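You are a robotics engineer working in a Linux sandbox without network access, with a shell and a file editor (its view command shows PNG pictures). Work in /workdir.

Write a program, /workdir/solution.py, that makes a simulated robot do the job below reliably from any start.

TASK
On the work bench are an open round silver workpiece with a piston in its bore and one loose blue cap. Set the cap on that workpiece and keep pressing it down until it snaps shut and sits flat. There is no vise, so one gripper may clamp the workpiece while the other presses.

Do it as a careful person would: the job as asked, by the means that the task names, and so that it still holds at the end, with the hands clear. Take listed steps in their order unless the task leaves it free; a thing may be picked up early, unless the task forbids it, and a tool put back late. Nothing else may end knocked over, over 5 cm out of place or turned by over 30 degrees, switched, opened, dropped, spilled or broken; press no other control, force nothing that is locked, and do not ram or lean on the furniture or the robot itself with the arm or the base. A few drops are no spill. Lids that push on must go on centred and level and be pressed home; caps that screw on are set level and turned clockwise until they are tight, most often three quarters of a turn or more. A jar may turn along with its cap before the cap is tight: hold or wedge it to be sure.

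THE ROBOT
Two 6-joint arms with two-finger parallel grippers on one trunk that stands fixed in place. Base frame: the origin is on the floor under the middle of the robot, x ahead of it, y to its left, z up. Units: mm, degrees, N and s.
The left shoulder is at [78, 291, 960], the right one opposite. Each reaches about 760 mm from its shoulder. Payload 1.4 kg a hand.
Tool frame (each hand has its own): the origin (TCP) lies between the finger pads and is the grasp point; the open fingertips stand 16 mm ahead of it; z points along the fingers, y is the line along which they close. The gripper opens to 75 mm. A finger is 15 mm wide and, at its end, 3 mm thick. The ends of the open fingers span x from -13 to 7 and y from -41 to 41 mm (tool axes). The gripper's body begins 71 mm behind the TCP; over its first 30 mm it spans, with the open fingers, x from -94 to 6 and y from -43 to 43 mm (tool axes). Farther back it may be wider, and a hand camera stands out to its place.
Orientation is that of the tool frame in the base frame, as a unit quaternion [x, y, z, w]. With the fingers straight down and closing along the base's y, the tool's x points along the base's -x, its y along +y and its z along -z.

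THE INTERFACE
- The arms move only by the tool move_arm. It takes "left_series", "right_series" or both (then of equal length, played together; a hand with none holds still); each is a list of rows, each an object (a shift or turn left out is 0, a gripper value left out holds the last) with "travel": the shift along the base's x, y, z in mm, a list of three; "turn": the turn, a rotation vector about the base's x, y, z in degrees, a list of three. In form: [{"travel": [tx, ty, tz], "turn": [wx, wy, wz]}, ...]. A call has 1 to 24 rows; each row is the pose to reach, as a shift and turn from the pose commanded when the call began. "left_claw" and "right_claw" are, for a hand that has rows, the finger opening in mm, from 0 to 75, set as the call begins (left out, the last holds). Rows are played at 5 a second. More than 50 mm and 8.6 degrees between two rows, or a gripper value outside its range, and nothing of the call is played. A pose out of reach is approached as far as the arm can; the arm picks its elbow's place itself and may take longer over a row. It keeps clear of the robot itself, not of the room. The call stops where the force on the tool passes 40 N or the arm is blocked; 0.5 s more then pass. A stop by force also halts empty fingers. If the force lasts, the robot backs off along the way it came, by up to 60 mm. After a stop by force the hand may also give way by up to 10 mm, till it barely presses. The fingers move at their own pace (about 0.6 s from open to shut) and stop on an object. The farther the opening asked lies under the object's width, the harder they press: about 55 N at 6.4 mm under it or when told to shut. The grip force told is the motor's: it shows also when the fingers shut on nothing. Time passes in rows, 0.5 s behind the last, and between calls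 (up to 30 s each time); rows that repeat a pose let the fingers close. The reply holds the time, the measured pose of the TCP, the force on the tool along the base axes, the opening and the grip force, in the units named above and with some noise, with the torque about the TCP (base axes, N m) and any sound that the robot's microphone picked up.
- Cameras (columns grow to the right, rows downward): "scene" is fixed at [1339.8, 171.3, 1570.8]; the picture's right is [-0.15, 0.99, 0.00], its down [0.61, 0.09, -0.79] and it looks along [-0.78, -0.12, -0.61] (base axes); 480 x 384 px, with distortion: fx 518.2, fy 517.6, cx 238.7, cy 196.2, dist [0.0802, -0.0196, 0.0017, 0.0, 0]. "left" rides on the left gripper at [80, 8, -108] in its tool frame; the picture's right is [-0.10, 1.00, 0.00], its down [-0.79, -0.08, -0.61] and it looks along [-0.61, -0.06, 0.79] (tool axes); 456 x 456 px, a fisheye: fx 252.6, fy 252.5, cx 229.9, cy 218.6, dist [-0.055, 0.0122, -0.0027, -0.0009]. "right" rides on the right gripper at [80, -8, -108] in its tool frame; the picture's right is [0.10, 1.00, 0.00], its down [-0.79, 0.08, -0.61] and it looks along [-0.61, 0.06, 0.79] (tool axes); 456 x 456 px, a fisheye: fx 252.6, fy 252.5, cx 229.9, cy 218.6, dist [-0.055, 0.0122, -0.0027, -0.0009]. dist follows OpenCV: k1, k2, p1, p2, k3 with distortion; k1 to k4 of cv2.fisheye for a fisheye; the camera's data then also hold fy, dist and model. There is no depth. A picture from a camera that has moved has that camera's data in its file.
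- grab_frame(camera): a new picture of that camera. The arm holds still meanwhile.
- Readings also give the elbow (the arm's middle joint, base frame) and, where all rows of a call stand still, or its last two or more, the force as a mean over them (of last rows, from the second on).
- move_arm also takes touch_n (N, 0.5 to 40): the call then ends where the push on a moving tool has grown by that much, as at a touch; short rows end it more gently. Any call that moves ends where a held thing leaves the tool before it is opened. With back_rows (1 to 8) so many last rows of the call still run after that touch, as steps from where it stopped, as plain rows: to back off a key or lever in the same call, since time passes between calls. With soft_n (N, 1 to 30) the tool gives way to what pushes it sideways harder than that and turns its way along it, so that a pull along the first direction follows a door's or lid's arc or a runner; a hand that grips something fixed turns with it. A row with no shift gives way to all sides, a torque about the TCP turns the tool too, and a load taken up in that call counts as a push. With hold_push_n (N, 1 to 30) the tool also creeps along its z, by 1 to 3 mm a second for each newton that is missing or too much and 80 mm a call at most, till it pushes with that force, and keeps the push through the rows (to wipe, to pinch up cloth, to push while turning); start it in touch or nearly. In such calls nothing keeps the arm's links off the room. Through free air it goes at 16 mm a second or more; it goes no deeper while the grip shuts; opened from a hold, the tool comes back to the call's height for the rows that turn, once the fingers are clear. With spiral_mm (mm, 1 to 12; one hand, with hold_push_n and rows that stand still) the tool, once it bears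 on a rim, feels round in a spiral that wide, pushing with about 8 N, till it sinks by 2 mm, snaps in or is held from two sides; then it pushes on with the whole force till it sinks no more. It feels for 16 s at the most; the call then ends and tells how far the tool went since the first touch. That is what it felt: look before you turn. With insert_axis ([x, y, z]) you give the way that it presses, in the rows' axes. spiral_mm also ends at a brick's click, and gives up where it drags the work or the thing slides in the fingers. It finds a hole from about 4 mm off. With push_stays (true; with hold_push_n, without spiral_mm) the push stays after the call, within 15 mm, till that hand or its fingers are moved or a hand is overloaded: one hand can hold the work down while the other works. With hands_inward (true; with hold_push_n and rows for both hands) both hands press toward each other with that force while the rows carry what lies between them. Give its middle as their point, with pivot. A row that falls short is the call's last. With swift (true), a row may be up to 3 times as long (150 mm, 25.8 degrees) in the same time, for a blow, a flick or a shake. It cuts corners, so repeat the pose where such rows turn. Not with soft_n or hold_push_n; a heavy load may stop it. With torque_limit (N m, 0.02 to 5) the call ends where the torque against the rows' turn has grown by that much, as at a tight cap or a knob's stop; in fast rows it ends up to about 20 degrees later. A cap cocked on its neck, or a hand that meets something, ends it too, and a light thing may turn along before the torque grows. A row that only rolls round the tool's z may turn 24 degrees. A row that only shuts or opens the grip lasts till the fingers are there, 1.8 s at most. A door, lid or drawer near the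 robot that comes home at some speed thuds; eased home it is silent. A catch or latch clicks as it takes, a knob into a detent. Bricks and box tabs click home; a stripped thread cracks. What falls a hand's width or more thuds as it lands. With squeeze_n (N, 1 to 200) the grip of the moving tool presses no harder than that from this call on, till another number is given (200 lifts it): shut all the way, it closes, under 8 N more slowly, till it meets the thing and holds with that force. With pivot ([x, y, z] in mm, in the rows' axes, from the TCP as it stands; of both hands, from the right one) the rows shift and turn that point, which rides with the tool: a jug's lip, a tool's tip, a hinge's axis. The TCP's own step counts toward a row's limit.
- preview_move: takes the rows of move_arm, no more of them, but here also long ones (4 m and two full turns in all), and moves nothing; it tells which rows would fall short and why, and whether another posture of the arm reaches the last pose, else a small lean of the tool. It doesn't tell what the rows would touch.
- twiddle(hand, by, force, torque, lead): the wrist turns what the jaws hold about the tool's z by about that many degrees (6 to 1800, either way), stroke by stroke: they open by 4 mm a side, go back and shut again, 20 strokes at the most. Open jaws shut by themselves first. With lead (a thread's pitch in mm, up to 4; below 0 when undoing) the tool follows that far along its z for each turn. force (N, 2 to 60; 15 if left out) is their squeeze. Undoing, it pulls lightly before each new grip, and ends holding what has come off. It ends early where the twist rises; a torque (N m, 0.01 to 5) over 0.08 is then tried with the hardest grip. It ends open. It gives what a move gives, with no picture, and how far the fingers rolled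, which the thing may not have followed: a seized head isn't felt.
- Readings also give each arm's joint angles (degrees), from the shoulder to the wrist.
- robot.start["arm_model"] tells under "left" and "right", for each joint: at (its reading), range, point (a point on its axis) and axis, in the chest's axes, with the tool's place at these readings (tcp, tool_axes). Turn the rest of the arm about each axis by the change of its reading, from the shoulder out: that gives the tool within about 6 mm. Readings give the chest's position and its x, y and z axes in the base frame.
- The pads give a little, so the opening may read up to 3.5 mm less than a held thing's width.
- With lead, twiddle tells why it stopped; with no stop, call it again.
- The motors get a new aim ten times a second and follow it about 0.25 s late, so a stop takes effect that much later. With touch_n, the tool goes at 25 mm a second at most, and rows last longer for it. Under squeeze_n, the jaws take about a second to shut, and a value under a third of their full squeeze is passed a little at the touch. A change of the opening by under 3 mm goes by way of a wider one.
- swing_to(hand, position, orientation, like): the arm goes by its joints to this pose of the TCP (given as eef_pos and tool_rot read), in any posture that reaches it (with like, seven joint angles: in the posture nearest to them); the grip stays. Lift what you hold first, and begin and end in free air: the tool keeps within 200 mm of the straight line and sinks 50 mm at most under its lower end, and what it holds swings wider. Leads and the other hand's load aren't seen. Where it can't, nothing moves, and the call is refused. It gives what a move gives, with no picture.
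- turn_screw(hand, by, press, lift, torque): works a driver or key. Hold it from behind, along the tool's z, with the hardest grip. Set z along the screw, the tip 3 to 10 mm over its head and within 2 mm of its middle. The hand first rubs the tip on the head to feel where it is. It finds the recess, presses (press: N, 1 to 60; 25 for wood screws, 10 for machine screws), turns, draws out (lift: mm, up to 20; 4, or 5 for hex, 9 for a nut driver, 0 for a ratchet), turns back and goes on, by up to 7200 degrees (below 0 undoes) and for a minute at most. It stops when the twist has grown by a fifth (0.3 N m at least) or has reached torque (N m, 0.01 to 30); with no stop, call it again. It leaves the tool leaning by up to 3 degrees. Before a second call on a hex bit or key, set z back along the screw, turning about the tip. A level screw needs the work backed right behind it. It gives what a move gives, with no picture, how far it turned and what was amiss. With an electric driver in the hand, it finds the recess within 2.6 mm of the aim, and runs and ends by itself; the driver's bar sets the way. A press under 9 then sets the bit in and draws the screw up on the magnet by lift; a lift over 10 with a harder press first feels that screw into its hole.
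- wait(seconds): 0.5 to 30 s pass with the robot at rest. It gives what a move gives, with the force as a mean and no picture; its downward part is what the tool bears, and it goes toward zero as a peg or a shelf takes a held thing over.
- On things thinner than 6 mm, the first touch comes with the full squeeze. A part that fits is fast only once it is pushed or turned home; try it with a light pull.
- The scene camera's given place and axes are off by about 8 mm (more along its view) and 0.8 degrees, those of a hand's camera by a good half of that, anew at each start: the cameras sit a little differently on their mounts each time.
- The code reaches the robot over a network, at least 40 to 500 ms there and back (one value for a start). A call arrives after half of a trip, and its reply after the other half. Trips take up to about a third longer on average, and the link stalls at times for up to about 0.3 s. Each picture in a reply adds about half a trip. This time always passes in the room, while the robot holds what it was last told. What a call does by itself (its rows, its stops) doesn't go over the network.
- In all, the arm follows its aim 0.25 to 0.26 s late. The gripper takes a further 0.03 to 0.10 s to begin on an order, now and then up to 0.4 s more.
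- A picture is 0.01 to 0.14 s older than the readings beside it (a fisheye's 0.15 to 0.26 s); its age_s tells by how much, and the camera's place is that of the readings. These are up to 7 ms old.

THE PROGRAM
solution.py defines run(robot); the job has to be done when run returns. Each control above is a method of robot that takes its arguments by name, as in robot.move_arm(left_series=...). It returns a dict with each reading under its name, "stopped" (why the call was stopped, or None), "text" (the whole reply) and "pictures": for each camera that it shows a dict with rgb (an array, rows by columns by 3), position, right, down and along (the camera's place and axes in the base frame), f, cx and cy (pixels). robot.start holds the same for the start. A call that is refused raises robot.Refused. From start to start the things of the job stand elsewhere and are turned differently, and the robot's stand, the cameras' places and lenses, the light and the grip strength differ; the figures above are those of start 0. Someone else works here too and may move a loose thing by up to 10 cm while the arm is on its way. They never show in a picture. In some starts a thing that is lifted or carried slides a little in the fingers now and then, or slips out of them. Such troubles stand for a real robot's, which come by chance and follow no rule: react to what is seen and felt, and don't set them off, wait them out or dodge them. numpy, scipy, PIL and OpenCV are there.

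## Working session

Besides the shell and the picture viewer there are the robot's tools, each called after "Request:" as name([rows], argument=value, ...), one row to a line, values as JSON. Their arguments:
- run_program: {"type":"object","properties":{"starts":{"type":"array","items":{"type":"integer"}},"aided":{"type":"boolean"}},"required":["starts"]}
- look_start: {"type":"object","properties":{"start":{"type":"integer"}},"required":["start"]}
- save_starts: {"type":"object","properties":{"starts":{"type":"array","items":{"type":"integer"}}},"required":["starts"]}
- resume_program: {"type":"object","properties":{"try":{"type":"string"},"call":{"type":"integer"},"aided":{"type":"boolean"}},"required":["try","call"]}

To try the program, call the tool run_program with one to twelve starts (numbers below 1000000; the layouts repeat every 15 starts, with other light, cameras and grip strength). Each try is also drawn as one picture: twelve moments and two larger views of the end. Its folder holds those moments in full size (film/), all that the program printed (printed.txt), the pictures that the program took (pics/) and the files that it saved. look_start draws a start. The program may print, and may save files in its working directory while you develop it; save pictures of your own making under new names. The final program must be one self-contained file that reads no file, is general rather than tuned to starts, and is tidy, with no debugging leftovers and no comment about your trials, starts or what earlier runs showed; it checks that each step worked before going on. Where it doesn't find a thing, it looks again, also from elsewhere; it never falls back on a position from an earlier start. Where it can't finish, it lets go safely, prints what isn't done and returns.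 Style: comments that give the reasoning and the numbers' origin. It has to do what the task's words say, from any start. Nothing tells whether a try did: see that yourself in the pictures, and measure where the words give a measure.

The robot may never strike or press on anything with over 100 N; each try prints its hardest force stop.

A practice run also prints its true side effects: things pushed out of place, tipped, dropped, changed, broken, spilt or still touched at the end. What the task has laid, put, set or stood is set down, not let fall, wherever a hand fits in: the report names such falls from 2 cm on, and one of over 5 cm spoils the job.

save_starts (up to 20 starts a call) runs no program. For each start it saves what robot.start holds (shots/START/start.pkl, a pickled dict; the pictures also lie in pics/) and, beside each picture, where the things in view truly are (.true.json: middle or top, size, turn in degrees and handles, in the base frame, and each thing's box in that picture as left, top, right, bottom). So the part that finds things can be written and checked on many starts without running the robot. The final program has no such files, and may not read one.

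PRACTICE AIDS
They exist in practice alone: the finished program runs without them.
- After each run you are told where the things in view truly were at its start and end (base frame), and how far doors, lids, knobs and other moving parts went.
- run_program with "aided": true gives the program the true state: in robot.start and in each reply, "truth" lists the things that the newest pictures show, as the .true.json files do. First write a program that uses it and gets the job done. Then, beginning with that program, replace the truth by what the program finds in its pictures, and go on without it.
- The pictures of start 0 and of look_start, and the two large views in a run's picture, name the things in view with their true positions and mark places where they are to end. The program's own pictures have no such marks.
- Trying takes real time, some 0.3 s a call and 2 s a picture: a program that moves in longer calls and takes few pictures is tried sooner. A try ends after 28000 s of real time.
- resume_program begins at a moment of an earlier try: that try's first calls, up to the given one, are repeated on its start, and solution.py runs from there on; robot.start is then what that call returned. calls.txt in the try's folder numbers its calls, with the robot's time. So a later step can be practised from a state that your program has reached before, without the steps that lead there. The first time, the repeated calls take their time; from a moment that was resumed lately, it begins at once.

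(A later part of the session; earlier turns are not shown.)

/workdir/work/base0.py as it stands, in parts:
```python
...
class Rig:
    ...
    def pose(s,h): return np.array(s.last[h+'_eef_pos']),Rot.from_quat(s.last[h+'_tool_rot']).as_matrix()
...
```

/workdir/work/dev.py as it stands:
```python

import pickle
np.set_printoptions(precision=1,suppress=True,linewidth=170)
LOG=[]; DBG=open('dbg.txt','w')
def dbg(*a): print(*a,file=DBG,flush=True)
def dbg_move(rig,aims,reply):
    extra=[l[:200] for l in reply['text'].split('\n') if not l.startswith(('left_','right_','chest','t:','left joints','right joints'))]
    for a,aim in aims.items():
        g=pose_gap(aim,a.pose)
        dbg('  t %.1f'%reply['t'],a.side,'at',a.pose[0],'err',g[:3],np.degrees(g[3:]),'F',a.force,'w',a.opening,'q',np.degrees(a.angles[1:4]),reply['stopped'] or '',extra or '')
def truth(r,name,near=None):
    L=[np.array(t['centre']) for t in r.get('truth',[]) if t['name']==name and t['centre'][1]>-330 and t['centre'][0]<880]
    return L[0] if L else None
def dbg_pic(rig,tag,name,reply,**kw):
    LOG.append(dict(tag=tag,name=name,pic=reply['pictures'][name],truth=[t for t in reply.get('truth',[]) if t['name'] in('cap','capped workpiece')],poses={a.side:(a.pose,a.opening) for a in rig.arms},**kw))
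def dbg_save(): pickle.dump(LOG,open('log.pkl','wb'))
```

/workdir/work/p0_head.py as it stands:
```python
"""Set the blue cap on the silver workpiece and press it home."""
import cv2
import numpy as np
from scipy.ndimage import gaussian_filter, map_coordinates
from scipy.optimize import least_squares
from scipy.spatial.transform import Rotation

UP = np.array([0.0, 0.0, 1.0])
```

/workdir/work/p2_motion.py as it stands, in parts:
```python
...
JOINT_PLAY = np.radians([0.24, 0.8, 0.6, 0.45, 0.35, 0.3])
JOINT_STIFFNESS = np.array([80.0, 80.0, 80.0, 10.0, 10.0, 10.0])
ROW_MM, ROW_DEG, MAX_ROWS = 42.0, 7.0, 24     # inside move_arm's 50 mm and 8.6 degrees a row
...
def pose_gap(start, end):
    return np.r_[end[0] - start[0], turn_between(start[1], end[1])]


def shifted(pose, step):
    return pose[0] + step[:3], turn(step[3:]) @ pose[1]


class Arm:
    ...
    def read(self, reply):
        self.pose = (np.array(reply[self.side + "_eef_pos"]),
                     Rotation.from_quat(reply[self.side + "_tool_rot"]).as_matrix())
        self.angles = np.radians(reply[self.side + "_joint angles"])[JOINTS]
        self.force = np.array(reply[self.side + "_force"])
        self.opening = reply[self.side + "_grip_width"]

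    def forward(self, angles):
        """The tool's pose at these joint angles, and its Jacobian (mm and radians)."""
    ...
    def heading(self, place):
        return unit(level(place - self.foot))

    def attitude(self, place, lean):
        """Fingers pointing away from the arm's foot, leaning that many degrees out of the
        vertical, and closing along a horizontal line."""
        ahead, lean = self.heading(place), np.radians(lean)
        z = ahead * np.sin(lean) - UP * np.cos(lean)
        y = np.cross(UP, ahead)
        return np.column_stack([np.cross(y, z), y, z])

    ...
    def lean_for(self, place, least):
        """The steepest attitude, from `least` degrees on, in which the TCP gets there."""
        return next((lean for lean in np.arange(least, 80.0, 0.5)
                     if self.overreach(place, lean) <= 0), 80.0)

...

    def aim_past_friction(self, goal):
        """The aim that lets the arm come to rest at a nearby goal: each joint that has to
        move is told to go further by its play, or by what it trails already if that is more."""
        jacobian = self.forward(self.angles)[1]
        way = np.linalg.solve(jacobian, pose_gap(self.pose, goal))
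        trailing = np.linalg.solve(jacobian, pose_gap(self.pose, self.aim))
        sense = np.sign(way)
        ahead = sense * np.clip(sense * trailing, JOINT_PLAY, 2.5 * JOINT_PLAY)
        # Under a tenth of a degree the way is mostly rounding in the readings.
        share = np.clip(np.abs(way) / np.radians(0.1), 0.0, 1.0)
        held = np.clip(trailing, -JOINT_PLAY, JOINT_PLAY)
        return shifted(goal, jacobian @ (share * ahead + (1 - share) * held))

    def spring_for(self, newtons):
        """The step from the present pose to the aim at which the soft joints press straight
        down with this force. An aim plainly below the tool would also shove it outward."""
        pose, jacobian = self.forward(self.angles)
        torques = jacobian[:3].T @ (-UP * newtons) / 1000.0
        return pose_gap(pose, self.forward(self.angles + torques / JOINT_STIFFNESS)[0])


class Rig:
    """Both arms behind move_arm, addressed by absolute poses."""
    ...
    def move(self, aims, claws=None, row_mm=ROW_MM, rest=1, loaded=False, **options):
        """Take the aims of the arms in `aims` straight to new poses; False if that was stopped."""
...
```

Request:
resume_program(try="007_start3", call=33, aided=true)

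```text
start 3: the program ran to its end; ended at 104 s after 47 calls; force stops 0; side effects: capped silver/cap is still touched; picture: runs/010_start3/film.png
truly, at the start (base frame, mm): capped workpiece middle [573.0, 50.0, 797.0], turned -90.0 degrees; fitted piston middle [573.0, 50.0, 800.0], turned -170.0 degrees; cap middle [610.0, -80.0, 791.0], turned -90.0 degrees
truly, at the end (base frame, mm): capped workpiece middle [570.0, 50.0, 797.0], turned -90.0 degrees; cap middle [570.0, 50.0, 813.0], turned -78.0 degrees; fitted piston middle [570.0, 50.0, 800.0], turned -168.0 degrees; sponge middle [793.0, 20.0, 801.0]; steel parts dish middle [828.0, 150.0, 806.0], turned -90.0 degrees; nut middle [841.0, 126.0, 803.0], turned -15.0 degrees; nut middle [835.0, 151.0, 803.0], turned -40.0 degrees; hex key middle [810.0, -160.0, 787.0], turned -70.0 degrees; cross screwdriver middle [903.0, -90.0, 800.0], turned -86.0 degrees
0 0.0 before [-3.  0. 20.] wp [573.  50.] | F0(1) d[ 1.7  1.1 -2.5] c[ 0  0 18] w[-1  1] t0; F3(3) d[ 1.2  0.5 -3.6] c[ 0 -1 18] w[-1  1] t0; F6(6) d[ 0.   0.  -4.6] c[ 0  0 17] w[-2  0] t0;
l 1.5 before [-1. -1. 22.] wp [566.  48.] | F0(4) d[ 5.4  2.5 -4.7] c[ 0  0 18] w[4 2] t1; F3(6) d[ 4.9  2.5 -5.8] c[ 1  0 17] w[4 2] t0; F6(9) d[ 4.7  1.6 -8.3] c[ 0  0 16] w[4 2] t0['heard: snap'];
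```

```bash
cd /workdir; cut -c1-170 runs/010_start3/dbg.txt
```

```text
  t 44.8 right at [573.4  51.2 839.1] err [ -3.5  -4.1 -12.9] [-0.5  0.6  0.7] F [ 3.2  2.7 -1.1] w 39.0 q [64.  44.5 33.5]  
  t 46.2 right at [573.2  51.  838.7] err [-2.3 -3.5 -4.2] [-0.1 -0.1  0.9] F [-2.4 -1.8 -1.1] w 39.0 q [64.  44.4 33.6]  
  t 47.6 right at [573.5  50.1 837.5] err [-0.8 -3.5  2. ] [ 0.  -0.5  0.9] F [-12.8  -8.7  -0.1] w 39.0 q [64.3 44.1 33.9]  
  t 49.0 right at [572.4  51.5 837.7] err [-0.3 -3.1  5.6] [ 0.  -0.9  0.6] F [-5.1 -4.   0.9] w 39.0 q [64.3 43.9 34.1]  
  t 51.1 right at [577.1  54.4 833.4] err [-0.5 -2.3  7.3] [ 0.1 -0.9  0.9] F [-2.2 -1.8  1.2] w 39.0 q [64.5 45.2 31.1]  
  t 52.4 right at [573.   51.9 828.1] err [ 0.4 -1.6  5.2] [ 0.1 -0.8  0.8] F [-5.7 -4.3  0.3] w 39.0 q [65.2 44.3 33. ]  
  t 54.4 right at [574.2  52.8 837.6] err [ -4.2  -3.5 -14.9] [-0.9  0.8  1. ] F [ 0.9  0.8 -2.6] w 39.0 q [64.2 44.4 33. ]  
  t 56.0 right at [574.5  53.9 836.7] err [-0.7 -0.4  1.1] [ 0.2 -0.7  1.1] F [7.2 3.9 0.5] w 39.0 q [64.1 45.1 32.2]  
  t 58.2 right at [575.5  51.  834.3] err [-2.1  1.3  7.5] [ 0.3 -0.9  1. ] F [-1.5 -0.2  0.5] w 39.0 q [64.3 45.1 32.3]  
  t 59.7 right at [573.4  52.7 828.2] err [ 0.  -0.6  8.2] [ 0.4 -1.1  0.6] F [-0.6 -0.5  1. ] w 39.0 q [64.9 45.1 32.1]  
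  t 61.0 right at [574.4  51.  828.5] err [-2.8  0.3  0.4] [ 0.2 -0.4  1.1] F [0.7 1.4 1.1] w 39.0 q [64.9 45.  32.2]  
  t 62.4 right at [573.2  52.4 829.1] err [-1.7 -0.6  3.5] [ 0.2 -0.3  1. ] F [-2.9 -2.7  0.3] w 39.0 q [65.1 44.3 32.9]  
  t 64.4 right at [574.9  53.5 826.6] err [ 0.9  0.5 -1. ] [ 0.4 -0.7  0.8] F [-1.9 -2.1  1.3] w 39.0 q [63.1 49.8 27.3]  
  t 66.9 right at [574.4  52.9 825.5] err [12.5  8.2 20.5] [ 2.7 -4.1  0.8] F [1.5 1.3 3.4] w 39.0 q [62.9 50.4 26.9]  
  t 69.3 right at [573.2  52.4 824.5] err [24.4 16.7 40.8] [ 4.9 -7.2  0.9] F [3.1 2.2 6.3] w 39.0 q [62.9 50.5 27.1]  
  t 71.9 right at [573.6  50.7 826.9] err [-0.4 -2.3 -0.7] [ 0.1 -0.4  0.6] F [ 5.   3.4 -1.3] w 39.0 q [62.6 50.6 27.3]  
  t 73.3 right at [567.6  47.1 839.2] err [ -6.   -3.6 -17.7] [-1.   1.1  0.5] F [ 0.1 -0.3 -2.7] w 39.0 q [62.5 46.7 33.7]  
  t 75.5 right at [576.2  51.9 847.4] err [-2.8 -0.5  2.2] [-0.3 -0.2  1.2] F [-3.2 -2.   0.7] w 39.0 q [62.5 46.2 31.7]  
  t 76.9 right at [573.5  50.8 842.6] err [-0.2 -0.3  3.9] [ 0.3 -0.8  0.9] F [-7.1 -5.  -0.1] w 39.0 q [62.5 46.9 31.7]  
  t 78.2 right at [570.4  49.4 839.8] err [-1.3 -0.6  4.9] [ 0.2 -0.6  0.9] F [-7.3 -3.9  0.4] w 39.0 q [62.7 46.6 32.8]  
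  t 79.6 right at [570.8  48.9 839.8] err [-1.7  0.6  6.5] [ 0.3 -0.7  1.1] F [-1.1 -0.9  1.4] w 39.0 q [62.7 46.6 32.8]  
  t 81.8 right at [571.7  48.8 827.1] err [ 1.5  2.6 11.7] [ 1.  -1.6  1.1] F [-1.5 -1.2  0.9] w 39.0 q [62.9 49.3 29.4]  
  t 83.2 right at [571.7  50.  827.2] err [0.7 1.  4. ] [ 0.7 -1.2  1. ] F [8.3 5.5 0.2] w 39.0 q [63.5 48.2 30.2]  
  t 85.1 right at [572.1  49.4 838.9] err [ -5.3  -1.7 -13.6] [-0.7  0.8  1.1] F [ 5.1  2.9 -1.1] w 39.0 q [62.5 47.5 31.6]  
  t 86.8 right at [571.7  49.1 835.8] err [-2.1 -0.6  0.1] [ 0.1 -0.5  1. ] F [-0.6 -0.3 -0.2] w 39.0 q [62.5 48.3 30.8]  
  t 88.8 right at [567.5  49.6 828.7] err [-1.9 -2.8 -9.5] [-0.6  0.4  0.8] F [ 6.9  4.6 -0.7] w 39.0 q [61.7 51.4 28.5]  
  t 90.1 right at [570.1  48.5 833.5] err [-1.5 -0.8  1.9] [ 0.1 -0.4  0.9] F [-11.2  -7.8  -1. ] w 39.0 q [62.  49.8 29.8]  
  t 91.5 right at [568.8  50.1 833.2] err [-0.8 -2.2  4.3] [ 0.1 -0.5  0.7] F [-4.6 -2.8  1.3] w 39.0 q [62.  49.8 29.8]  
  t 92.9 right at [568.4  49.7 830.1] err [-0.9  0.1  5.6] [ 0.3 -0.9  0.7] F [-0.6  0.2  0.2] w 39.0 q [62.1 50.1 29.5]  
  t 96.3 right at [573.8  52.2 825.4] err [ 9.3  5.2 22.9] [ 1.8 -3.4  0.7] F [1.3 2.5 4.4] w 39.0 q [61.9 52.8 24.9]  
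  t 98.8 right at [573.3  52.2 824.3] err [11.8  8.5 21.6] [ 2.1 -3.4 -0.1] F [ 0.1 -0.1  6.3] w 39.0 q [62.1 52.5 25.3]  
  t 101.3 right at [573.1  51.3 821.8] err [24.7 16.5 40.3] [ 4.3 -6.5  0. ] F [-6.9 -5.1  9.1] w 39.0 q [62.4 52.2 25.6]  ['heard: snap']
  t 104.0 right at [573.2  52.6 824.4] err [-0.6  0.4 -1. ] [ 0.1 -0.2 -0. ] F [-2.4 -1.7  3.8] w 39.0 q [61.8 53.2 24.4]  
```

```bash
cd /workdir; python3 - <<'E'
s=open('work/p2_motion.py').read()
a=s.index('    def aim_past_friction'); b=s.index('    def spring_for')
s=s[:a]+'''    def trailing(self):
        """By how much each joint trails its aim."""
        here, wanted, offset = self.forward(self.angles)[0], pose_gap(self.pose, self.aim), np.zeros(6)
        for _ in range(3):
            there, jacobian = self.forward(self.angles + offset)
            offset += np.clip(np.linalg.solve(jacobian, wanted - pose_gap(here, there)), -0.05, 0.05)
        return offset

    def aim_at_joints(self, offset):
        """The aim that pulls the joints this far beyond where they are."""
        return shifted(self.pose, pose_gap(self.forward(self.angles)[0], self.forward(self.angles + offset)[0]))

    def aim_for_nudge(self, step, scale=1.0):
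        """The aim that shifts the TCP by a few mm in spite of friction. Only the foot, shoulder
        and wrist joints do the work, as the nearly straight elbow hardly steers; the tool turns
        by a degree or so. Each is aimed further by its play, or by what it trails already."""
        way = np.zeros(6)
        way[STEERING] = np.linalg.solve(self.forward(self.angles)[1][:3, STEERING], step)
        trailing, sense, play = self.trailing(), np.sign(way), JOINT_PLAY * scale
        ahead = sense * np.clip(sense * trailing, play, 2.5 * play)
        share = np.clip(np.abs(way) / np.radians(0.04), 0.0, 1.0)      # under that, leave the joint be
        return self.aim_at_joints(way + share * ahead + (1 - share) * np.clip(trailing, -0.7 * play, 0.7 * play))

'''+s[b:]
s=s.replace("JOINT_STIFFNESS =","STEERING = [0, 1, 3]\nJOINT_STIFFNESS =")
open('work/p2_motion.py','w').write(s)
E
cat work/p0_head.py work/p1_camera.py work/p2_motion.py work/dev.py > solution.py; cat >> solution.py <<'E'
def run(robot):
    g=Rig(robot); R,L=g.arms; rng=np.random.default_rng(1); out=[]
    for arm,P in ((R,np.array([620,-60,900.])),(L,np.array([715,40,900.]))):
      lean=arm.lean_for(P+UP*10,35); att=arm.attitude(P,lean)
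      for scale,row in ((1,3),(1,6),(.75,3),(1.2,3)):
        g.move({arm:(P+UP*25,att)}); g.move({arm:(P,att)},row_mm=8)
        for dz in (-10,-6,-4,0,0,-3,0):
            goal=arm.pose[0]+np.r_[rng.uniform(-2.5,2.5,2),dz]; h=arm.heading(goal); B=np.array([h,np.cross(UP,h),UP])
            for it in range(3):
                want=goal-arm.pose[0]; p0=arm.pose[0]; q0=arm.angles.copy(); tr0=arm.trailing()
                if it and np.linalg.norm(want[:2])<.5 and abs(want[2])<1: break
                g.move({arm:arm.aim_for_nudge(want,scale)},row_mm=row)
                out.append((arm.side,scale,row,dz,it,B@want,B@(arm.pose[0]-goal),np.degrees(arm.angles-q0),np.degrees(tr0),np.degrees(arm.trailing())))
      g.move({arm:(P+UP*60-arm.heading(P)*200+arm.outward*100,att)})
    pickle.dump(out,open('log.pkl','wb'))
E
```

```text
(no output)
```

Request:
run_program(starts=[16,18], aided=true)

```text
start 16: the program ran to its end; ended at 341 s after 184 calls; force stops 0; side effects: none; picture: runs/011_start16/film.png
truly, at the start (base frame, mm): capped workpiece middle [700.0, 78.0, 797.0], turned -90.0 degrees; cap middle [710.0, -80.0, 791.0], turned -90.0 degrees
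truly, at the end (base frame, mm): capped workpiece middle [700.0, 78.0, 797.0], turned -90.0 degrees; fitted piston middle [700.0, 78.0, 800.0], turned -170.0 degrees; cap middle [710.0, -80.0, 791.0], turned -90.0 degrees; nut middle [938.0, 170.0, 803.0], turned -65.0 degrees; nut middle [943.0, 206.0, 803.0], turned -90.0 degrees

start 18: the program ran to its end; ended at 336 s after 184 calls; force stops 0; side effects: none; picture: runs/011_start18/film.png
truly, at the start (base frame, mm): capped workpiece middle [573.0, 50.0, 797.0], turned -90.0 degrees; fitted piston middle [573.0, 50.0, 800.0], turned -170.0 degrees; cap middle [610.0, -80.0, 791.0], turned -90.0 degrees
truly, at the end (base frame, mm): capped workpiece middle [573.0, 50.0, 797.0], turned -90.0 degrees; fitted piston middle [573.0, 50.0, 800.0], turned -170.0 degrees; cap middle [610.0, -80.0, 791.0], turned -90.0 degrees; steel parts dish middle [828.0, 150.0, 806.0], turned -90.0 degrees; sponge middle [793.0, 20.0, 801.0]; hex key middle [810.0, -160.0, 787.0], turned -70.0 degrees; piston middle [812.0, -278.0, 798.0], turned -90.0 degrees; piston middle [809.0, -370.0, 798.0], turned -90.0 degrees; piston middle [826.0, -314.0, 798.0], turned -90.0 degrees
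```

```bash
cd /workdir && ls work runs && cat work/p0_head.py work/p1_camera.py work/p2_motion.py work/dev.py
```

```text
runs:
002_start3
003_start3
004_start3
005_start3
006_start10
006_start3
007_start3
008_start3
009_start0
009_start1
009_start2
009_start4
009_start5
009_start6
010_start3
011_start16
011_start18

work:
a.png
base0.py
dev.py
kin.py
lib.py
mont.py
p0_head.py
p1_camera.py
p2_motion.py
scenes.png
t1.py
t2.py
t3.py
t4.py
t5.py
t6.py
t7.py
vis0.py
wp.png
"""Set the blue cap on the silver workpiece and press it home."""
import cv2
import numpy as np
from scipy.ndimage import gaussian_filter, map_coordinates
from scipy.optimize import least_squares
from scipy.spatial.transform import Rotation

UP = np.array([0.0, 0.0, 1.0])


def unit(v):
    return v / np.linalg.norm(v, axis=-1, keepdims=True)


def level(v):
    """The horizontal part of a vector."""
    return np.array([v[0], v[1], 0.0])


def turn(rotvec):
    return Rotation.from_rotvec(rotvec).as_matrix()


# ---------------------------------------------------------------- pictures

class View:
    """One picture with its camera. `mount` is how far the camera truly sits from its given
    place, in its own axes."""

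    def __init__(self, picture, mount=(0.0, 0.0, 0.0)):
        self.rgb = picture["rgb"].astype(np.float32)
        self.axes = Rotation.from_matrix(
            np.column_stack([picture["right"], picture["down"], picture["along"]])).as_matrix()
        self.eye = np.array(picture["position"], float) + self.axes @ mount
        self.focal = np.array([picture["f"], picture["fy"]])
        self.centre = np.array([picture["cx"], picture["cy"]])
        self.dist = np.array(picture["dist"], float)
        self.fisheye = picture["model"] == "fisheye"
        self.grey = gaussian_filter(self.rgb.mean(2), 0.5)

    def project(self, points):
        x, y, z = np.moveaxis((points - self.eye) @ self.axes, -1, 0)
        k = self.dist
        if self.fisheye:
            radius = np.hypot(x, y) + 1e-9
            angle = np.arctan2(radius, z)
            scale = angle * np.polyval([k[3], k[2], k[1], k[0], 1.0], angle ** 2) / radius
            u, v = x * scale, y * scale
        else:
            x, y = x / z, y / z
            r2 = x * x + y * y
            scale = np.polyval([k[4], k[1], k[0], 1.0], r2)
            u = x * scale + 2 * k[2] * x * y + k[3] * (r2 + 2 * x * x)
            v = y * scale + 2 * k[3] * x * y + k[2] * (r2 + 2 * y * y)
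        return np.stack([u, v], -1) * self.focal + self.centre

    def rays(self, pixels):
        undistort = cv2.fisheye.undistortPoints if self.fisheye else cv2.undistortPoints
        lens = np.array([[self.focal[0], 0, self.centre[0]], [0, self.focal[1], self.centre[1]], [0, 0, 1]])
        flat = undistort(np.array(pixels, float).reshape(-1, 1, 2), lens, self.dist)[:, 0]
        return unit(np.c_[flat, np.ones(len(flat))] @ self.axes.T)

    def outline(self, points, tangents):
        """Pixels of points on a curve, and the curve's normals in the picture (to its left)."""
        pixels = self.project(points)
        run = unit(self.project(points + 0.2 * tangents) - pixels)
        return pixels, np.stack([run[..., 1], -run[..., 0]], -1)


def sample(image, pixels):
    return map_coordinates(image, [pixels[..., 1], pixels[..., 0]], order=1, mode="nearest")


def rise(image, pixels, normals, half=0.7):
    """How much the image grows across an edge, along its normals."""
    return sample(image, pixels + half * normals) - sample(image, pixels - half * normals)


def snap_to_edges(image, pixels, normals, reach):
    """For each outline point the steepest rise within `reach` pixels: its place and its height."""
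    steps = np.arange(-reach, reach + 0.01, 0.25)
    rises = rise(image, pixels[:, None] + steps[:, None] * normals[:, None], normals[:, None])
    height = rises.max(1)
    # The middle of the peak's upper part is steadier than its very top.
    peak = np.clip(rises - 0.6 * height[:, None], 0, None) * (np.abs(steps - steps[rises.argmax(1), None]) < 1.6)
    found = (peak * steps).sum(1) / (peak.sum(1) + 1e-9)
    return pixels + found[:, None] * normals, height


# ---------------------------------------------------------------- the fingers

def finger_outline(opening):
    """Points and tangents (tool frame) of the fingertips' outline as the hand's camera sees it.
    Measured in its pictures: the end is 12 mm wide and 2.7 mm thick; going back, the finger
    thickens by 0.18 and widens by 0.78 mm a mm."""
    points, tangents = [], []
    for side in (1, -1):
        inner = side * opening / 2
        corners = np.array([[-6 - 0.78 * 20, inner, -4], [-6, inner, 16], [6, inner, 16],
                            [6, inner + side * 2.7, 16], [6, inner + side * (2.7 + 0.18 * 22), -6]])
        for a, b, count in zip(corners, corners[1:], (12, 4, 3, 12)):
            points += [a + (b - a) * (i + 0.5) / count for i in range(count)]
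            tangents += [side * unit(b - a)] * count
    return np.array(points), np.array(tangents)


def find_mount(picture, pose, opening):
    """The camera sits some mm off on its mount. Find the offset that puts the dark, open fingers
    where the picture shows them, and the share of their outline that agrees."""
    view = View(picture)
    points, tangents = finger_outline(opening)
    points, tangents = pose[0] + points @ pose[1].T, tangents @ pose[1].T
    normals = view.outline(points, tangents)[1]
    shade = np.log(view.grey + 8)
    steps = np.arange(-12.0, 12.1, 0.75)
    grid = np.stack(np.meshgrid(steps, steps, np.arange(-9.0, 9.1, 1.5)), -1).reshape(-1, 3)
    pixels = view.project(points - (grid @ view.axes.T)[:, None])
    mount = grid[np.clip(rise(shade, pixels, normals, 1.3), -0.3, 0.3).mean(1).argmax()]

    def drawn(p):     # the offset, and a small roll of the picture about the fingertips
        middle = points.mean(0)
        return view.project(middle + (points - middle) @ turn(view.axes[:, 2] * p[3]).T - view.axes @ p[:3])

    p = np.r_[mount, 0.0]
    for reach in (2.5, 1.5):
        edges, height = snap_to_edges(view.grey, drawn(p), normals, reach)
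        weight = np.clip(height / 8, 0, 1)
        p = least_squares(lambda q: np.r_[weight * ((drawn(q) - edges) * normals).sum(1), 20 * q[3]],
                          p, loss="soft_l1", f_scale=0.3, x_scale=[1, 1, 1, 0.01]).x
    agrees = (np.abs(((drawn(p) - edges) * normals).sum(1)) < 0.7) & (height > 4)
    return p[:3], agrees.mean()


# ---------------------------------------------------------------- moving

JOINTS = [0, 1, 3, 4, 5, 6]      # the readings hold a dummy third joint
# Measured on the arms: how far a joint trails its aim while it slides (degrees),
# and how stiffly it is pulled toward that aim (N m per radian).
JOINT_PLAY = np.radians([0.24, 0.8, 0.6, 0.45, 0.35, 0.3])
STEERING = [0, 1, 3]
JOINT_STIFFNESS = np.array([80.0, 80.0, 80.0, 10.0, 10.0, 10.0])
ROW_MM, ROW_DEG, MAX_ROWS = 42.0, 7.0, 24     # inside move_arm's 50 mm and 8.6 degrees a row
ELBOW_RESERVE = 6.0              # mm short of a straight elbow, where the arm still steers well


def turn_between(start, end):
    return Rotation.from_matrix(end @ start.T).as_rotvec()


def pose_gap(start, end):
    return np.r_[end[0] - start[0], turn_between(start[1], end[1])]


def shifted(pose, step):
    return pose[0] + step[:3], turn(step[3:]) @ pose[1]


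class Arm:
    """One arm: its kinematics, its last readings and the pose it was last told to take."""

    def __init__(self, side, start):
        self.side = side
        model = start["arm_model"][side]
        chest, axes = np.array(start["chest position"]), np.array(start["chest axes"])
        self.at = np.radians(model["at"])[JOINTS]
        self.points = chest + np.array(model["point"])[JOINTS] @ axes
        self.axes = unit(np.array(model["axis"])[JOINTS] @ axes)
        self.tool = (chest + np.array(model["tcp"]) @ axes,
                     Rotation.from_matrix((np.array(model["tool_axes"]) @ axes).T).as_matrix())
        self.foot, shoulder, elbow, wrist = self.points[:4]
        self.shoulder = np.linalg.norm(level(shoulder - self.foot)), shoulder[2]
        self.span = np.linalg.norm(elbow - shoulder) + np.linalg.norm(wrist - elbow)
        from_wrist = self.tool[0] - wrist
        along = from_wrist @ self.tool[1][:, 2]
        self.hand = np.sqrt(from_wrist @ from_wrist - along ** 2), along
        self.outward = np.array([0.0, np.sign(self.foot[1]), 0.0])
        self.read(start)
        self.aim = self.home = self.pose

    def read(self, reply):
        self.pose = (np.array(reply[self.side + "_eef_pos"]),
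                     Rotation.from_quat(reply[self.side + "_tool_rot"]).as_matrix())
        self.angles = np.radians(reply[self.side + "_joint angles"])[JOINTS]
        self.force = np.array(reply[self.side + "_force"])
        self.opening = reply[self.side + "_grip_width"]

    def forward(self, angles):
        """The tool's pose at these joint angles, and its Jacobian (mm and radians)."""
        spin, shift, lines = np.eye(3), np.zeros(3), []
        for point, axis, angle in zip(self.points, self.axes, angles - self.at):
            lines.append((spin @ point + shift, spin @ axis))
            step = turn(axis * angle)
            shift, spin = shift + spin @ (point - step @ point), spin @ step
        tcp = spin @ self.tool[0] + shift
        jacobian = np.array([np.r_[np.cross(axis, tcp - point), axis] for point, axis in lines]).T
        return (tcp, spin @ self.tool[1]), jacobian

    def heading(self, place):
        return unit(level(place - self.foot))

    def attitude(self, place, lean):
        """Fingers pointing away from the arm's foot, leaning that many degrees out of the
        vertical, and closing along a horizontal line."""
        ahead, lean = self.heading(place), np.radians(lean)
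        z = ahead * np.sin(lean) - UP * np.cos(lean)
        y = np.cross(UP, ahead)
        return np.column_stack([np.cross(y, z), y, z])

    def overreach(self, place, lean):
        """By how many mm the wrist would lie beyond comfortable reach (below 0: within it)."""
        wrist = place - self.attitude(place, lean) @ [self.hand[0], 0.0, self.hand[1]]
        out = (wrist - self.foot) @ self.heading(place) - self.shoulder[0]
        return np.hypot(out, wrist[2] - self.shoulder[1]) - self.span + ELBOW_RESERVE

    def lean_for(self, place, least):
        """The steepest attitude, from `least` degrees on, in which the TCP gets there."""
        return next((lean for lean in np.arange(least, 80.0, 0.5)
                     if self.overreach(place, lean) <= 0), 80.0)

    def drawn_in(self, place, lean):
        """The place, drawn toward the arm's foot as far as that attitude demands."""
        while self.overreach(place, lean) > 0.1:
            place = place - self.heading(place) * self.overreach(place, lean)
        return place

    def trailing(self):
        """By how much each joint trails its aim."""
        here, wanted, offset = self.forward(self.angles)[0], pose_gap(self.pose, self.aim), np.zeros(6)
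        for _ in range(3):
            there, jacobian = self.forward(self.angles + offset)
            offset += np.clip(np.linalg.solve(jacobian, wanted - pose_gap(here, there)), -0.05, 0.05)
        return offset

    def aim_at_joints(self, offset):
        """The aim that pulls the joints this far beyond where they are."""
        return shifted(self.pose, pose_gap(self.forward(self.angles)[0], self.forward(self.angles + offset)[0]))

    def aim_for_nudge(self, step, scale=1.0):
        """The aim that shifts the TCP by a few mm in spite of friction. Only the foot, shoulder
        and wrist joints do the work, as the nearly straight elbow hardly steers; the tool turns
        by a degree or so. Each is aimed further by its play, or by what it trails already."""
        way = np.zeros(6)
        way[STEERING] = np.linalg.solve(self.forward(self.angles)[1][:3, STEERING], step)
        trailing, sense, play = self.trailing(), np.sign(way), JOINT_PLAY * scale
        ahead = sense * np.clip(sense * trailing, play, 2.5 * play)
        share = np.clip(np.abs(way) / np.radians(0.04), 0.0, 1.0)      # under that, leave the joint be
        return self.aim_at_joints(way + share * ahead + (1 - share) * np.clip(trailing, -0.7 * play, 0.7 * play))

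    def spring_for(self, newtons):
        """The step from the present pose to the aim at which the soft joints press straight
        down with this force. An aim plainly below the tool would also shove it outward."""
        pose, jacobian = self.forward(self.angles)
        torques = jacobian[:3].T @ (-UP * newtons) / 1000.0
        return pose_gap(pose, self.forward(self.angles + torques / JOINT_STIFFNESS)[0])


class Rig:
    """Both arms behind move_arm, addressed by absolute poses."""

    def __init__(self, robot):
        self.robot = robot
        self.arms = [Arm(side, robot.start) for side in ("right", "left")]
        self.heard = []

    def other(self, arm):
        return self.arms[arm is self.arms[0]]

    def move(self, aims, claws=None, row_mm=ROW_MM, rest=1, loaded=False, **options):
        """Take the aims of the arms in `aims` straight to new poses; False if that was stopped."""
        gaps = {arm: pose_gap(arm.aim, aim) for arm, aim in aims.items()}
        rows = max(max(np.linalg.norm(gap[:3]) / row_mm, np.degrees(np.linalg.norm(gap[3:])) / ROW_DEG)
                   for gap in gaps.values())
        rows = max(1, int(np.ceil(rows)))
        if rows + rest > MAX_ROWS:
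            halfway = {arm: shifted(arm.aim, gap / 2) for arm, gap in gaps.items()}
            return (self.move(halfway, claws, row_mm, 0, loaded, **options)
                    and self.move(aims, claws, row_mm, rest, loaded, **options))
        shares = np.minimum(np.arange(1, rows + rest + 1) / rows, 1.0)
        for arm, gap in gaps.items():
            options[arm.side + "_series"] = [
                {"travel": (gap[:3] * s).tolist(), "turn": np.degrees(gap[3:] * s).tolist()} for s in shares]
        for arm, opening in (claws or {}).items():
            options[arm.side + "_claw"] = float(opening)
        reply = self.robot.move_arm(**options)
        self.heard += [line for line in reply["text"].splitlines() if line.startswith("heard")]
        for arm in self.arms:
            arm.read(reply)
        for arm, aim in aims.items():
            # Friction leaves a free arm up to 20 mm and 2 degrees off its aim. More than that,
            # or a stop, means that the robot has cut the aim back to about where the tool is.
            miss = pose_gap(arm.pose, aim)
            astray = np.linalg.norm(miss[:3]) > 28 or np.degrees(np.linalg.norm(miss[3:])) > 3.5
            arm.aim = arm.pose if reply["stopped"] or (astray and not loaded) else aim
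        dbg_move(self, aims, reply)  # DEV
        return not reply["stopped"]

    def settle(self, arm, goal, within=(0.7, 1.0), tries=4):
        """Bring the tool to a nearby goal, within so many mm (sideways, in height)."""
        for _ in range(tries):
            miss = goal[0] - arm.pose[0]
            if np.linalg.norm(miss[:2]) < within[0] and abs(miss[2]) < within[1]:
                return
            self.move({arm: arm.aim_past_friction(goal)}, row_mm=10.0)

import pickle
np.set_printoptions(precision=1,suppress=True,linewidth=170)
LOG=[]; DBG=open('dbg.txt','w')
def dbg(*a): print(*a,file=DBG,flush=True)
def dbg_move(rig,aims,reply):
    extra=[l[:200] for l in reply['text'].split('\n') if not l.startswith(('left_','right_','chest','t:','left joints','right joints'))]
    for a,aim in aims.items():
        g=pose_gap(aim,a.pose)
        dbg('  t %.1f'%reply['t'],a.side,'at',a.pose[0],'err',g[:3],np.degrees(g[3:]),'F',a.force,'w',a.opening,'q',np.degrees(a.angles[1:4]),reply['stopped'] or '',extra or '')
def truth(r,name,near=None):
    L=[np.array(t['centre']) for t in r.get('truth',[]) if t['name']==name and t['centre'][1]>-330 and t['centre'][0]<880]
    return L[0] if L else None
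def dbg_pic(rig,tag,name,reply,**kw):
    LOG.append(dict(tag=tag,name=name,pic=reply['pictures'][name],truth=[t for t in reply.get('truth',[]) if t['name'] in('cap','capped workpiece')],poses={a.side:(a.pose,a.opening) for a in rig.arms},**kw))
def dbg_save(): pickle.dump(LOG,open('log.pkl','wb'))
```

```bash
cd /workdir && cat work/lib.py && cat work/vis0.py && tail -n 70 solution.py
```

```text
import glob,sys,time
for f in sorted(glob.glob('/workdir/work/p[0-4]_*.py')): exec(compile(open(f).read(),f,'exec'))
import pickle
from PIL import Image, ImageDraw
np.set_printoptions(precision=1,suppress=True,linewidth=170)
def logs(pat):
    for d in sorted(glob.glob('/workdir/runs/'+pat)):
        try: yield d.split('/')[-1],pickle.load(open(d+'/log.pkl','rb'))
        except FileNotFoundError: pass
def tr(e,n):
    L=[np.array(t['centre']) for t in e['truth'] if t['name']==n and t['centre'][1]>-330 and t['centre'][0]<880]
    return L[0] if L else None
def tile(v,P,half=None,size=260,marks=None,text='',stretch=True):
    c=v.project(np.array(P,float)); half=half or int(1.0*40*v.focal[0]/np.linalg.norm(P-v.eye))
    x,y=int(c[0])-half,int(c[1])-half
    a=np.array(Image.fromarray(v.rgb.astype(np.uint8)).crop((x,y,x+2*half,y+2*half))).astype(float)
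    if stretch:
        lo,hi=np.percentile(a[a>0],[3,99.5]) if (a>0).any() else (0,1); a=np.clip((a-lo)/(hi-lo+1),0,1)*255
    im=Image.fromarray(a.astype(np.uint8)).resize((size,size),Image.BICUBIC); dr=ImageDraw.Draw(im)
    for m,col in (marks or []):
        for u in (m+.5-[x,y])*size/(2*half): dr.point([tuple(u),(u[0]+1,u[1])],fill=col)
    if v.fisheye: im=im.rotate(180)
    ImageDraw.Draw(im).text((2,2),text,fill='yellow'); return im
def sheet(T,cols=6,out='/workdir/work/a.png'):
    s=T[0].size[0]; W=Image.new('RGB',(s*cols,s*((len(T)+cols-1)//cols)))
    for k,t in enumerate(T): W.paste(t,((k%cols)*s,(k//cols)*s))
    W.save(out)
from scipy.optimize import least_squares
from scipy.ndimage import map_coordinates, gaussian_filter
class Cam:
    def __init__(s,p):
        s.rgb=p['rgb']; s.pos=np.array(p['position'],float)
        R=np.array([p['right'],p['down'],p['along']],float).T
        u,_,v=np.linalg.svd(R); s.R=u@v
        s.f=np.array([p['f'],p.get('fy',p['f'])]); s.c=np.array([p['cx'],p['cy']]); s.k=np.array(p['dist']); s.fish=p['model']=='fisheye'
    def proj(s,P):
        X=(np.asarray(P,float)-s.pos)@s.R
        k=s.k
        if s.fish:
            r=np.hypot(X[...,0],X[...,1])+1e-9; t=np.arctan2(r,X[...,2]); t2=t*t
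            xy=X[...,:2]*(t*(1+t2*(k[0]+t2*(k[1]+t2*(k[2]+t2*k[3]))))/r)[...,None]
        else:
            x=X[...,0]/X[...,2]; y=X[...,1]/X[...,2]; r2=x*x+y*y; g=1+r2*(k[0]+r2*(k[1]+r2*k[4]))
            xy=np.stack([x*g+2*k[2]*x*y+k[3]*(r2+2*x*x),y*g+k[2]*(r2+2*y*y)+2*k[3]*x*y],-1)
        return xy*s.f+s.c
    def ray(s,uv):
        uv=np.asarray(uv,float); K=np.array([[s.f[0],0,s.c[0]],[0,s.f[1],s.c[1]],[0,0,1]])
        fn=cv2.fisheye.undistortPoints if s.fish else cv2.undistortPoints
        xy=fn(uv.reshape(-1,1,2),K,s.k).reshape(uv.shape)
        d=np.concatenate([xy,np.ones(uv.shape[:-1]+(1,))],-1)@s.R.T
        return d/np.linalg.norm(d,axis=-1,keepdims=True)
    def hit(s,uv,z):
        d=s.ray(uv); return s.pos+d*((z-s.pos[2])/d[...,2])[...,None]
def blueness(rgb):
    a=rgb.astype(float); return (a[...,2]-a[...,0])/(a[...,2]+a[...,0]+20)
def basis(n):
    a=np.cross(n,[0,1,0.]); a/=np.linalg.norm(a); return a,np.cross(n,a)
def ring(c,n,r,h,N=90):
    a,b=basis(n); t=np.linspace(0,2*np.pi,N,endpoint=False)
    return c+n*h+r*(np.cos(t)[:,None]*a+np.sin(t)[:,None]*b)
def capfit(c,guess,tilt=False):
    B=blueness(c.rgb); uv=c.proj(guess)
    n,lab,st,ce=cv2.connectedComponentsWithStats((B>0.25).astype(np.uint8))
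    i=1+np.argmin(np.linalg.norm(ce[1:]-uv,axis=1)+1000*(st[1:,4]<100))
    cont=max(cv2.findContours(cv2.resize(B*cv2.dilate((lab==i).astype(np.uint8),np.ones((5,5))),None,fx=4,fy=4).__gt__(0.25).astype(np.uint8),cv2.RETR_EXTERNAL,cv2.CHAIN_APPROX_NONE)[0],key=len)[:,0]
    pts=(cont+.5)/4-.5
    ang=np.linspace(0,2*np.pi,48,endpoint=False); D=np.c_[np.cos(ang),np.sin(ang)]
    sup=(pts@D.T).max(0)+.125
    def f(x):
        nn=np.array([x[3],x[4],1]); nn/=np.linalg.norm(nn)
        P=np.r_[ring(x[:3],nn,19.3,0),ring(x[:3],nn,20,-.7),ring(x[:3],nn,20,-9)]
        return np.r_[(c.proj(P)@D.T).max(0)-sup,x[3:5]*(1 if tilt else 30)]
    s=least_squares(f,[*guess,0,0],x_scale=[1,1,1,.01,.01])
    print('  capfit',s.x[:3],np.degrees(s.x[3:5]),'rms %.2f'%np.sqrt(np.mean(s.fun**2)))
    return s.x[:3]
def mount(c,p,R,uv,w=75):
    T=np.array([[6,w/2+1.5,16],[6,-w/2-1.5,16]])@R.T+p
    s=least_squares(lambda d:(c.proj(T-R@d)-uv).ravel(),np.zeros(3)); print('  mount',s.x,s.fun)
    return s.x
    def other(self, arm):
        return self.arms[arm is self.arms[0]]

    def move(self, aims, claws=None, row_mm=ROW_MM, rest=1, loaded=False, **options):
        """Take the aims of the arms in `aims` straight to new poses; False if that was stopped."""
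        gaps = {arm: pose_gap(arm.aim, aim) for arm, aim in aims.items()}
        rows = max(max(np.linalg.norm(gap[:3]) / row_mm, np.degrees(np.linalg.norm(gap[3:])) / ROW_DEG)
                   for gap in gaps.values())
        rows = max(1, int(np.ceil(rows)))
        if rows + rest > MAX_ROWS:
            halfway = {arm: shifted(arm.aim, gap / 2) for arm, gap in gaps.items()}
            return (self.move(halfway, claws, row_mm, 0, loaded, **options)
                    and self.move(aims, claws, row_mm, rest, loaded, **options))
        shares = np.minimum(np.arange(1, rows + rest + 1) / rows, 1.0)
        for arm, gap in gaps.items():
            options[arm.side + "_series"] = [
                {"travel": (gap[:3] * s).tolist(), "turn": np.degrees(gap[3:] * s).tolist()} for s in shares]
        for arm, opening in (claws or {}).items():
            options[arm.side + "_claw"] = float(opening)
        reply = self.robot.move_arm(**options)
        self.heard += [line for line in reply["text"].splitlines() if line.startswith("heard")]
        for arm in self.arms:
            arm.read(reply)
        for arm, aim in aims.items():
            # Friction leaves a free arm up to 20 mm and 2 degrees off its aim. More than that,
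            # or a stop, means that the robot has cut the aim back to about where the tool is.
            miss = pose_gap(arm.pose, aim)
            astray = np.linalg.norm(miss[:3]) > 28 or np.degrees(np.linalg.norm(miss[3:])) > 3.5
            arm.aim = arm.pose if reply["stopped"] or (astray and not loaded) else aim
        dbg_move(self, aims, reply)  # DEV
        return not reply["stopped"]

    def settle(self, arm, goal, within=(0.7, 1.0), tries=4):
        """Bring the tool to a nearby goal, within so many mm (sideways, in height)."""
        for _ in range(tries):
            miss = goal[0] - arm.pose[0]
            if np.linalg.norm(miss[:2]) < within[0] and abs(miss[2]) < within[1]:
                return
            self.move({arm: arm.aim_past_friction(goal)}, row_mm=10.0)

import pickle
np.set_printoptions(precision=1,suppress=True,linewidth=170)
LOG=[]; DBG=open('dbg.txt','w')
def dbg(*a): print(*a,file=DBG,flush=True)
def dbg_move(rig,aims,reply):
    extra=[l[:200] for l in reply['text'].split('\n') if not l.startswith(('left_','right_','chest','t:','left joints','right joints'))]
    for a,aim in aims.items():
        g=pose_gap(aim,a.pose)
        dbg('  t %.1f'%reply['t'],a.side,'at',a.pose[0],'err',g[:3],np.degrees(g[3:]),'F',a.force,'w',a.opening,'q',np.degrees(a.angles[1:4]),reply['stopped'] or '',extra or '')
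def truth(r,name,near=None):
    L=[np.array(t['centre']) for t in r.get('truth',[]) if t['name']==name and t['centre'][1]>-330 and t['centre'][0]<880]
    return L[0] if L else None
def dbg_pic(rig,tag,name,reply,**kw):
    LOG.append(dict(tag=tag,name=name,pic=reply['pictures'][name],truth=[t for t in reply.get('truth',[]) if t['name'] in('cap','capped workpiece')],poses={a.side:(a.pose,a.opening) for a in rig.arms},**kw))
def dbg_save(): pickle.dump(LOG,open('log.pkl','wb'))
def run(robot):
    g=Rig(robot); R,L=g.arms; rng=np.random.default_rng(1); out=[]
    for arm,P in ((R,np.array([620,-60,900.])),(L,np.array([715,40,900.]))):
      lean=arm.lean_for(P+UP*10,35); att=arm.attitude(P,lean)
      for scale,row in ((1,3),(1,6),(.75,3),(1.2,3)):
        g.move({arm:(P+UP*25,att)}); g.move({arm:(P,att)},row_mm=8)
        for dz in (-10,-6,-4,0,0,-3,0):
            goal=arm.pose[0]+np.r_[rng.uniform(-2.5,2.5,2),dz]; h=arm.heading(goal); B=np.array([h,np.cross(UP,h),UP])
            for it in range(3):
                want=goal-arm.pose[0]; p0=arm.pose[0]; q0=arm.angles.copy(); tr0=arm.trailing()
                if it and np.linalg.norm(want[:2])<.5 and abs(want[2])<1: break
                g.move({arm:arm.aim_for_nudge(want,scale)},row_mm=row)
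                out.append((arm.side,scale,row,dz,it,B@want,B@(arm.pose[0]-goal),np.degrees(arm.angles-q0),np.degrees(tr0),np.degrees(arm.trailing())))
      g.move({arm:(P+UP*60-arm.heading(P)*200+arm.outward*100,att)})
    pickle.dump(out,open('log.pkl','wb'))
```

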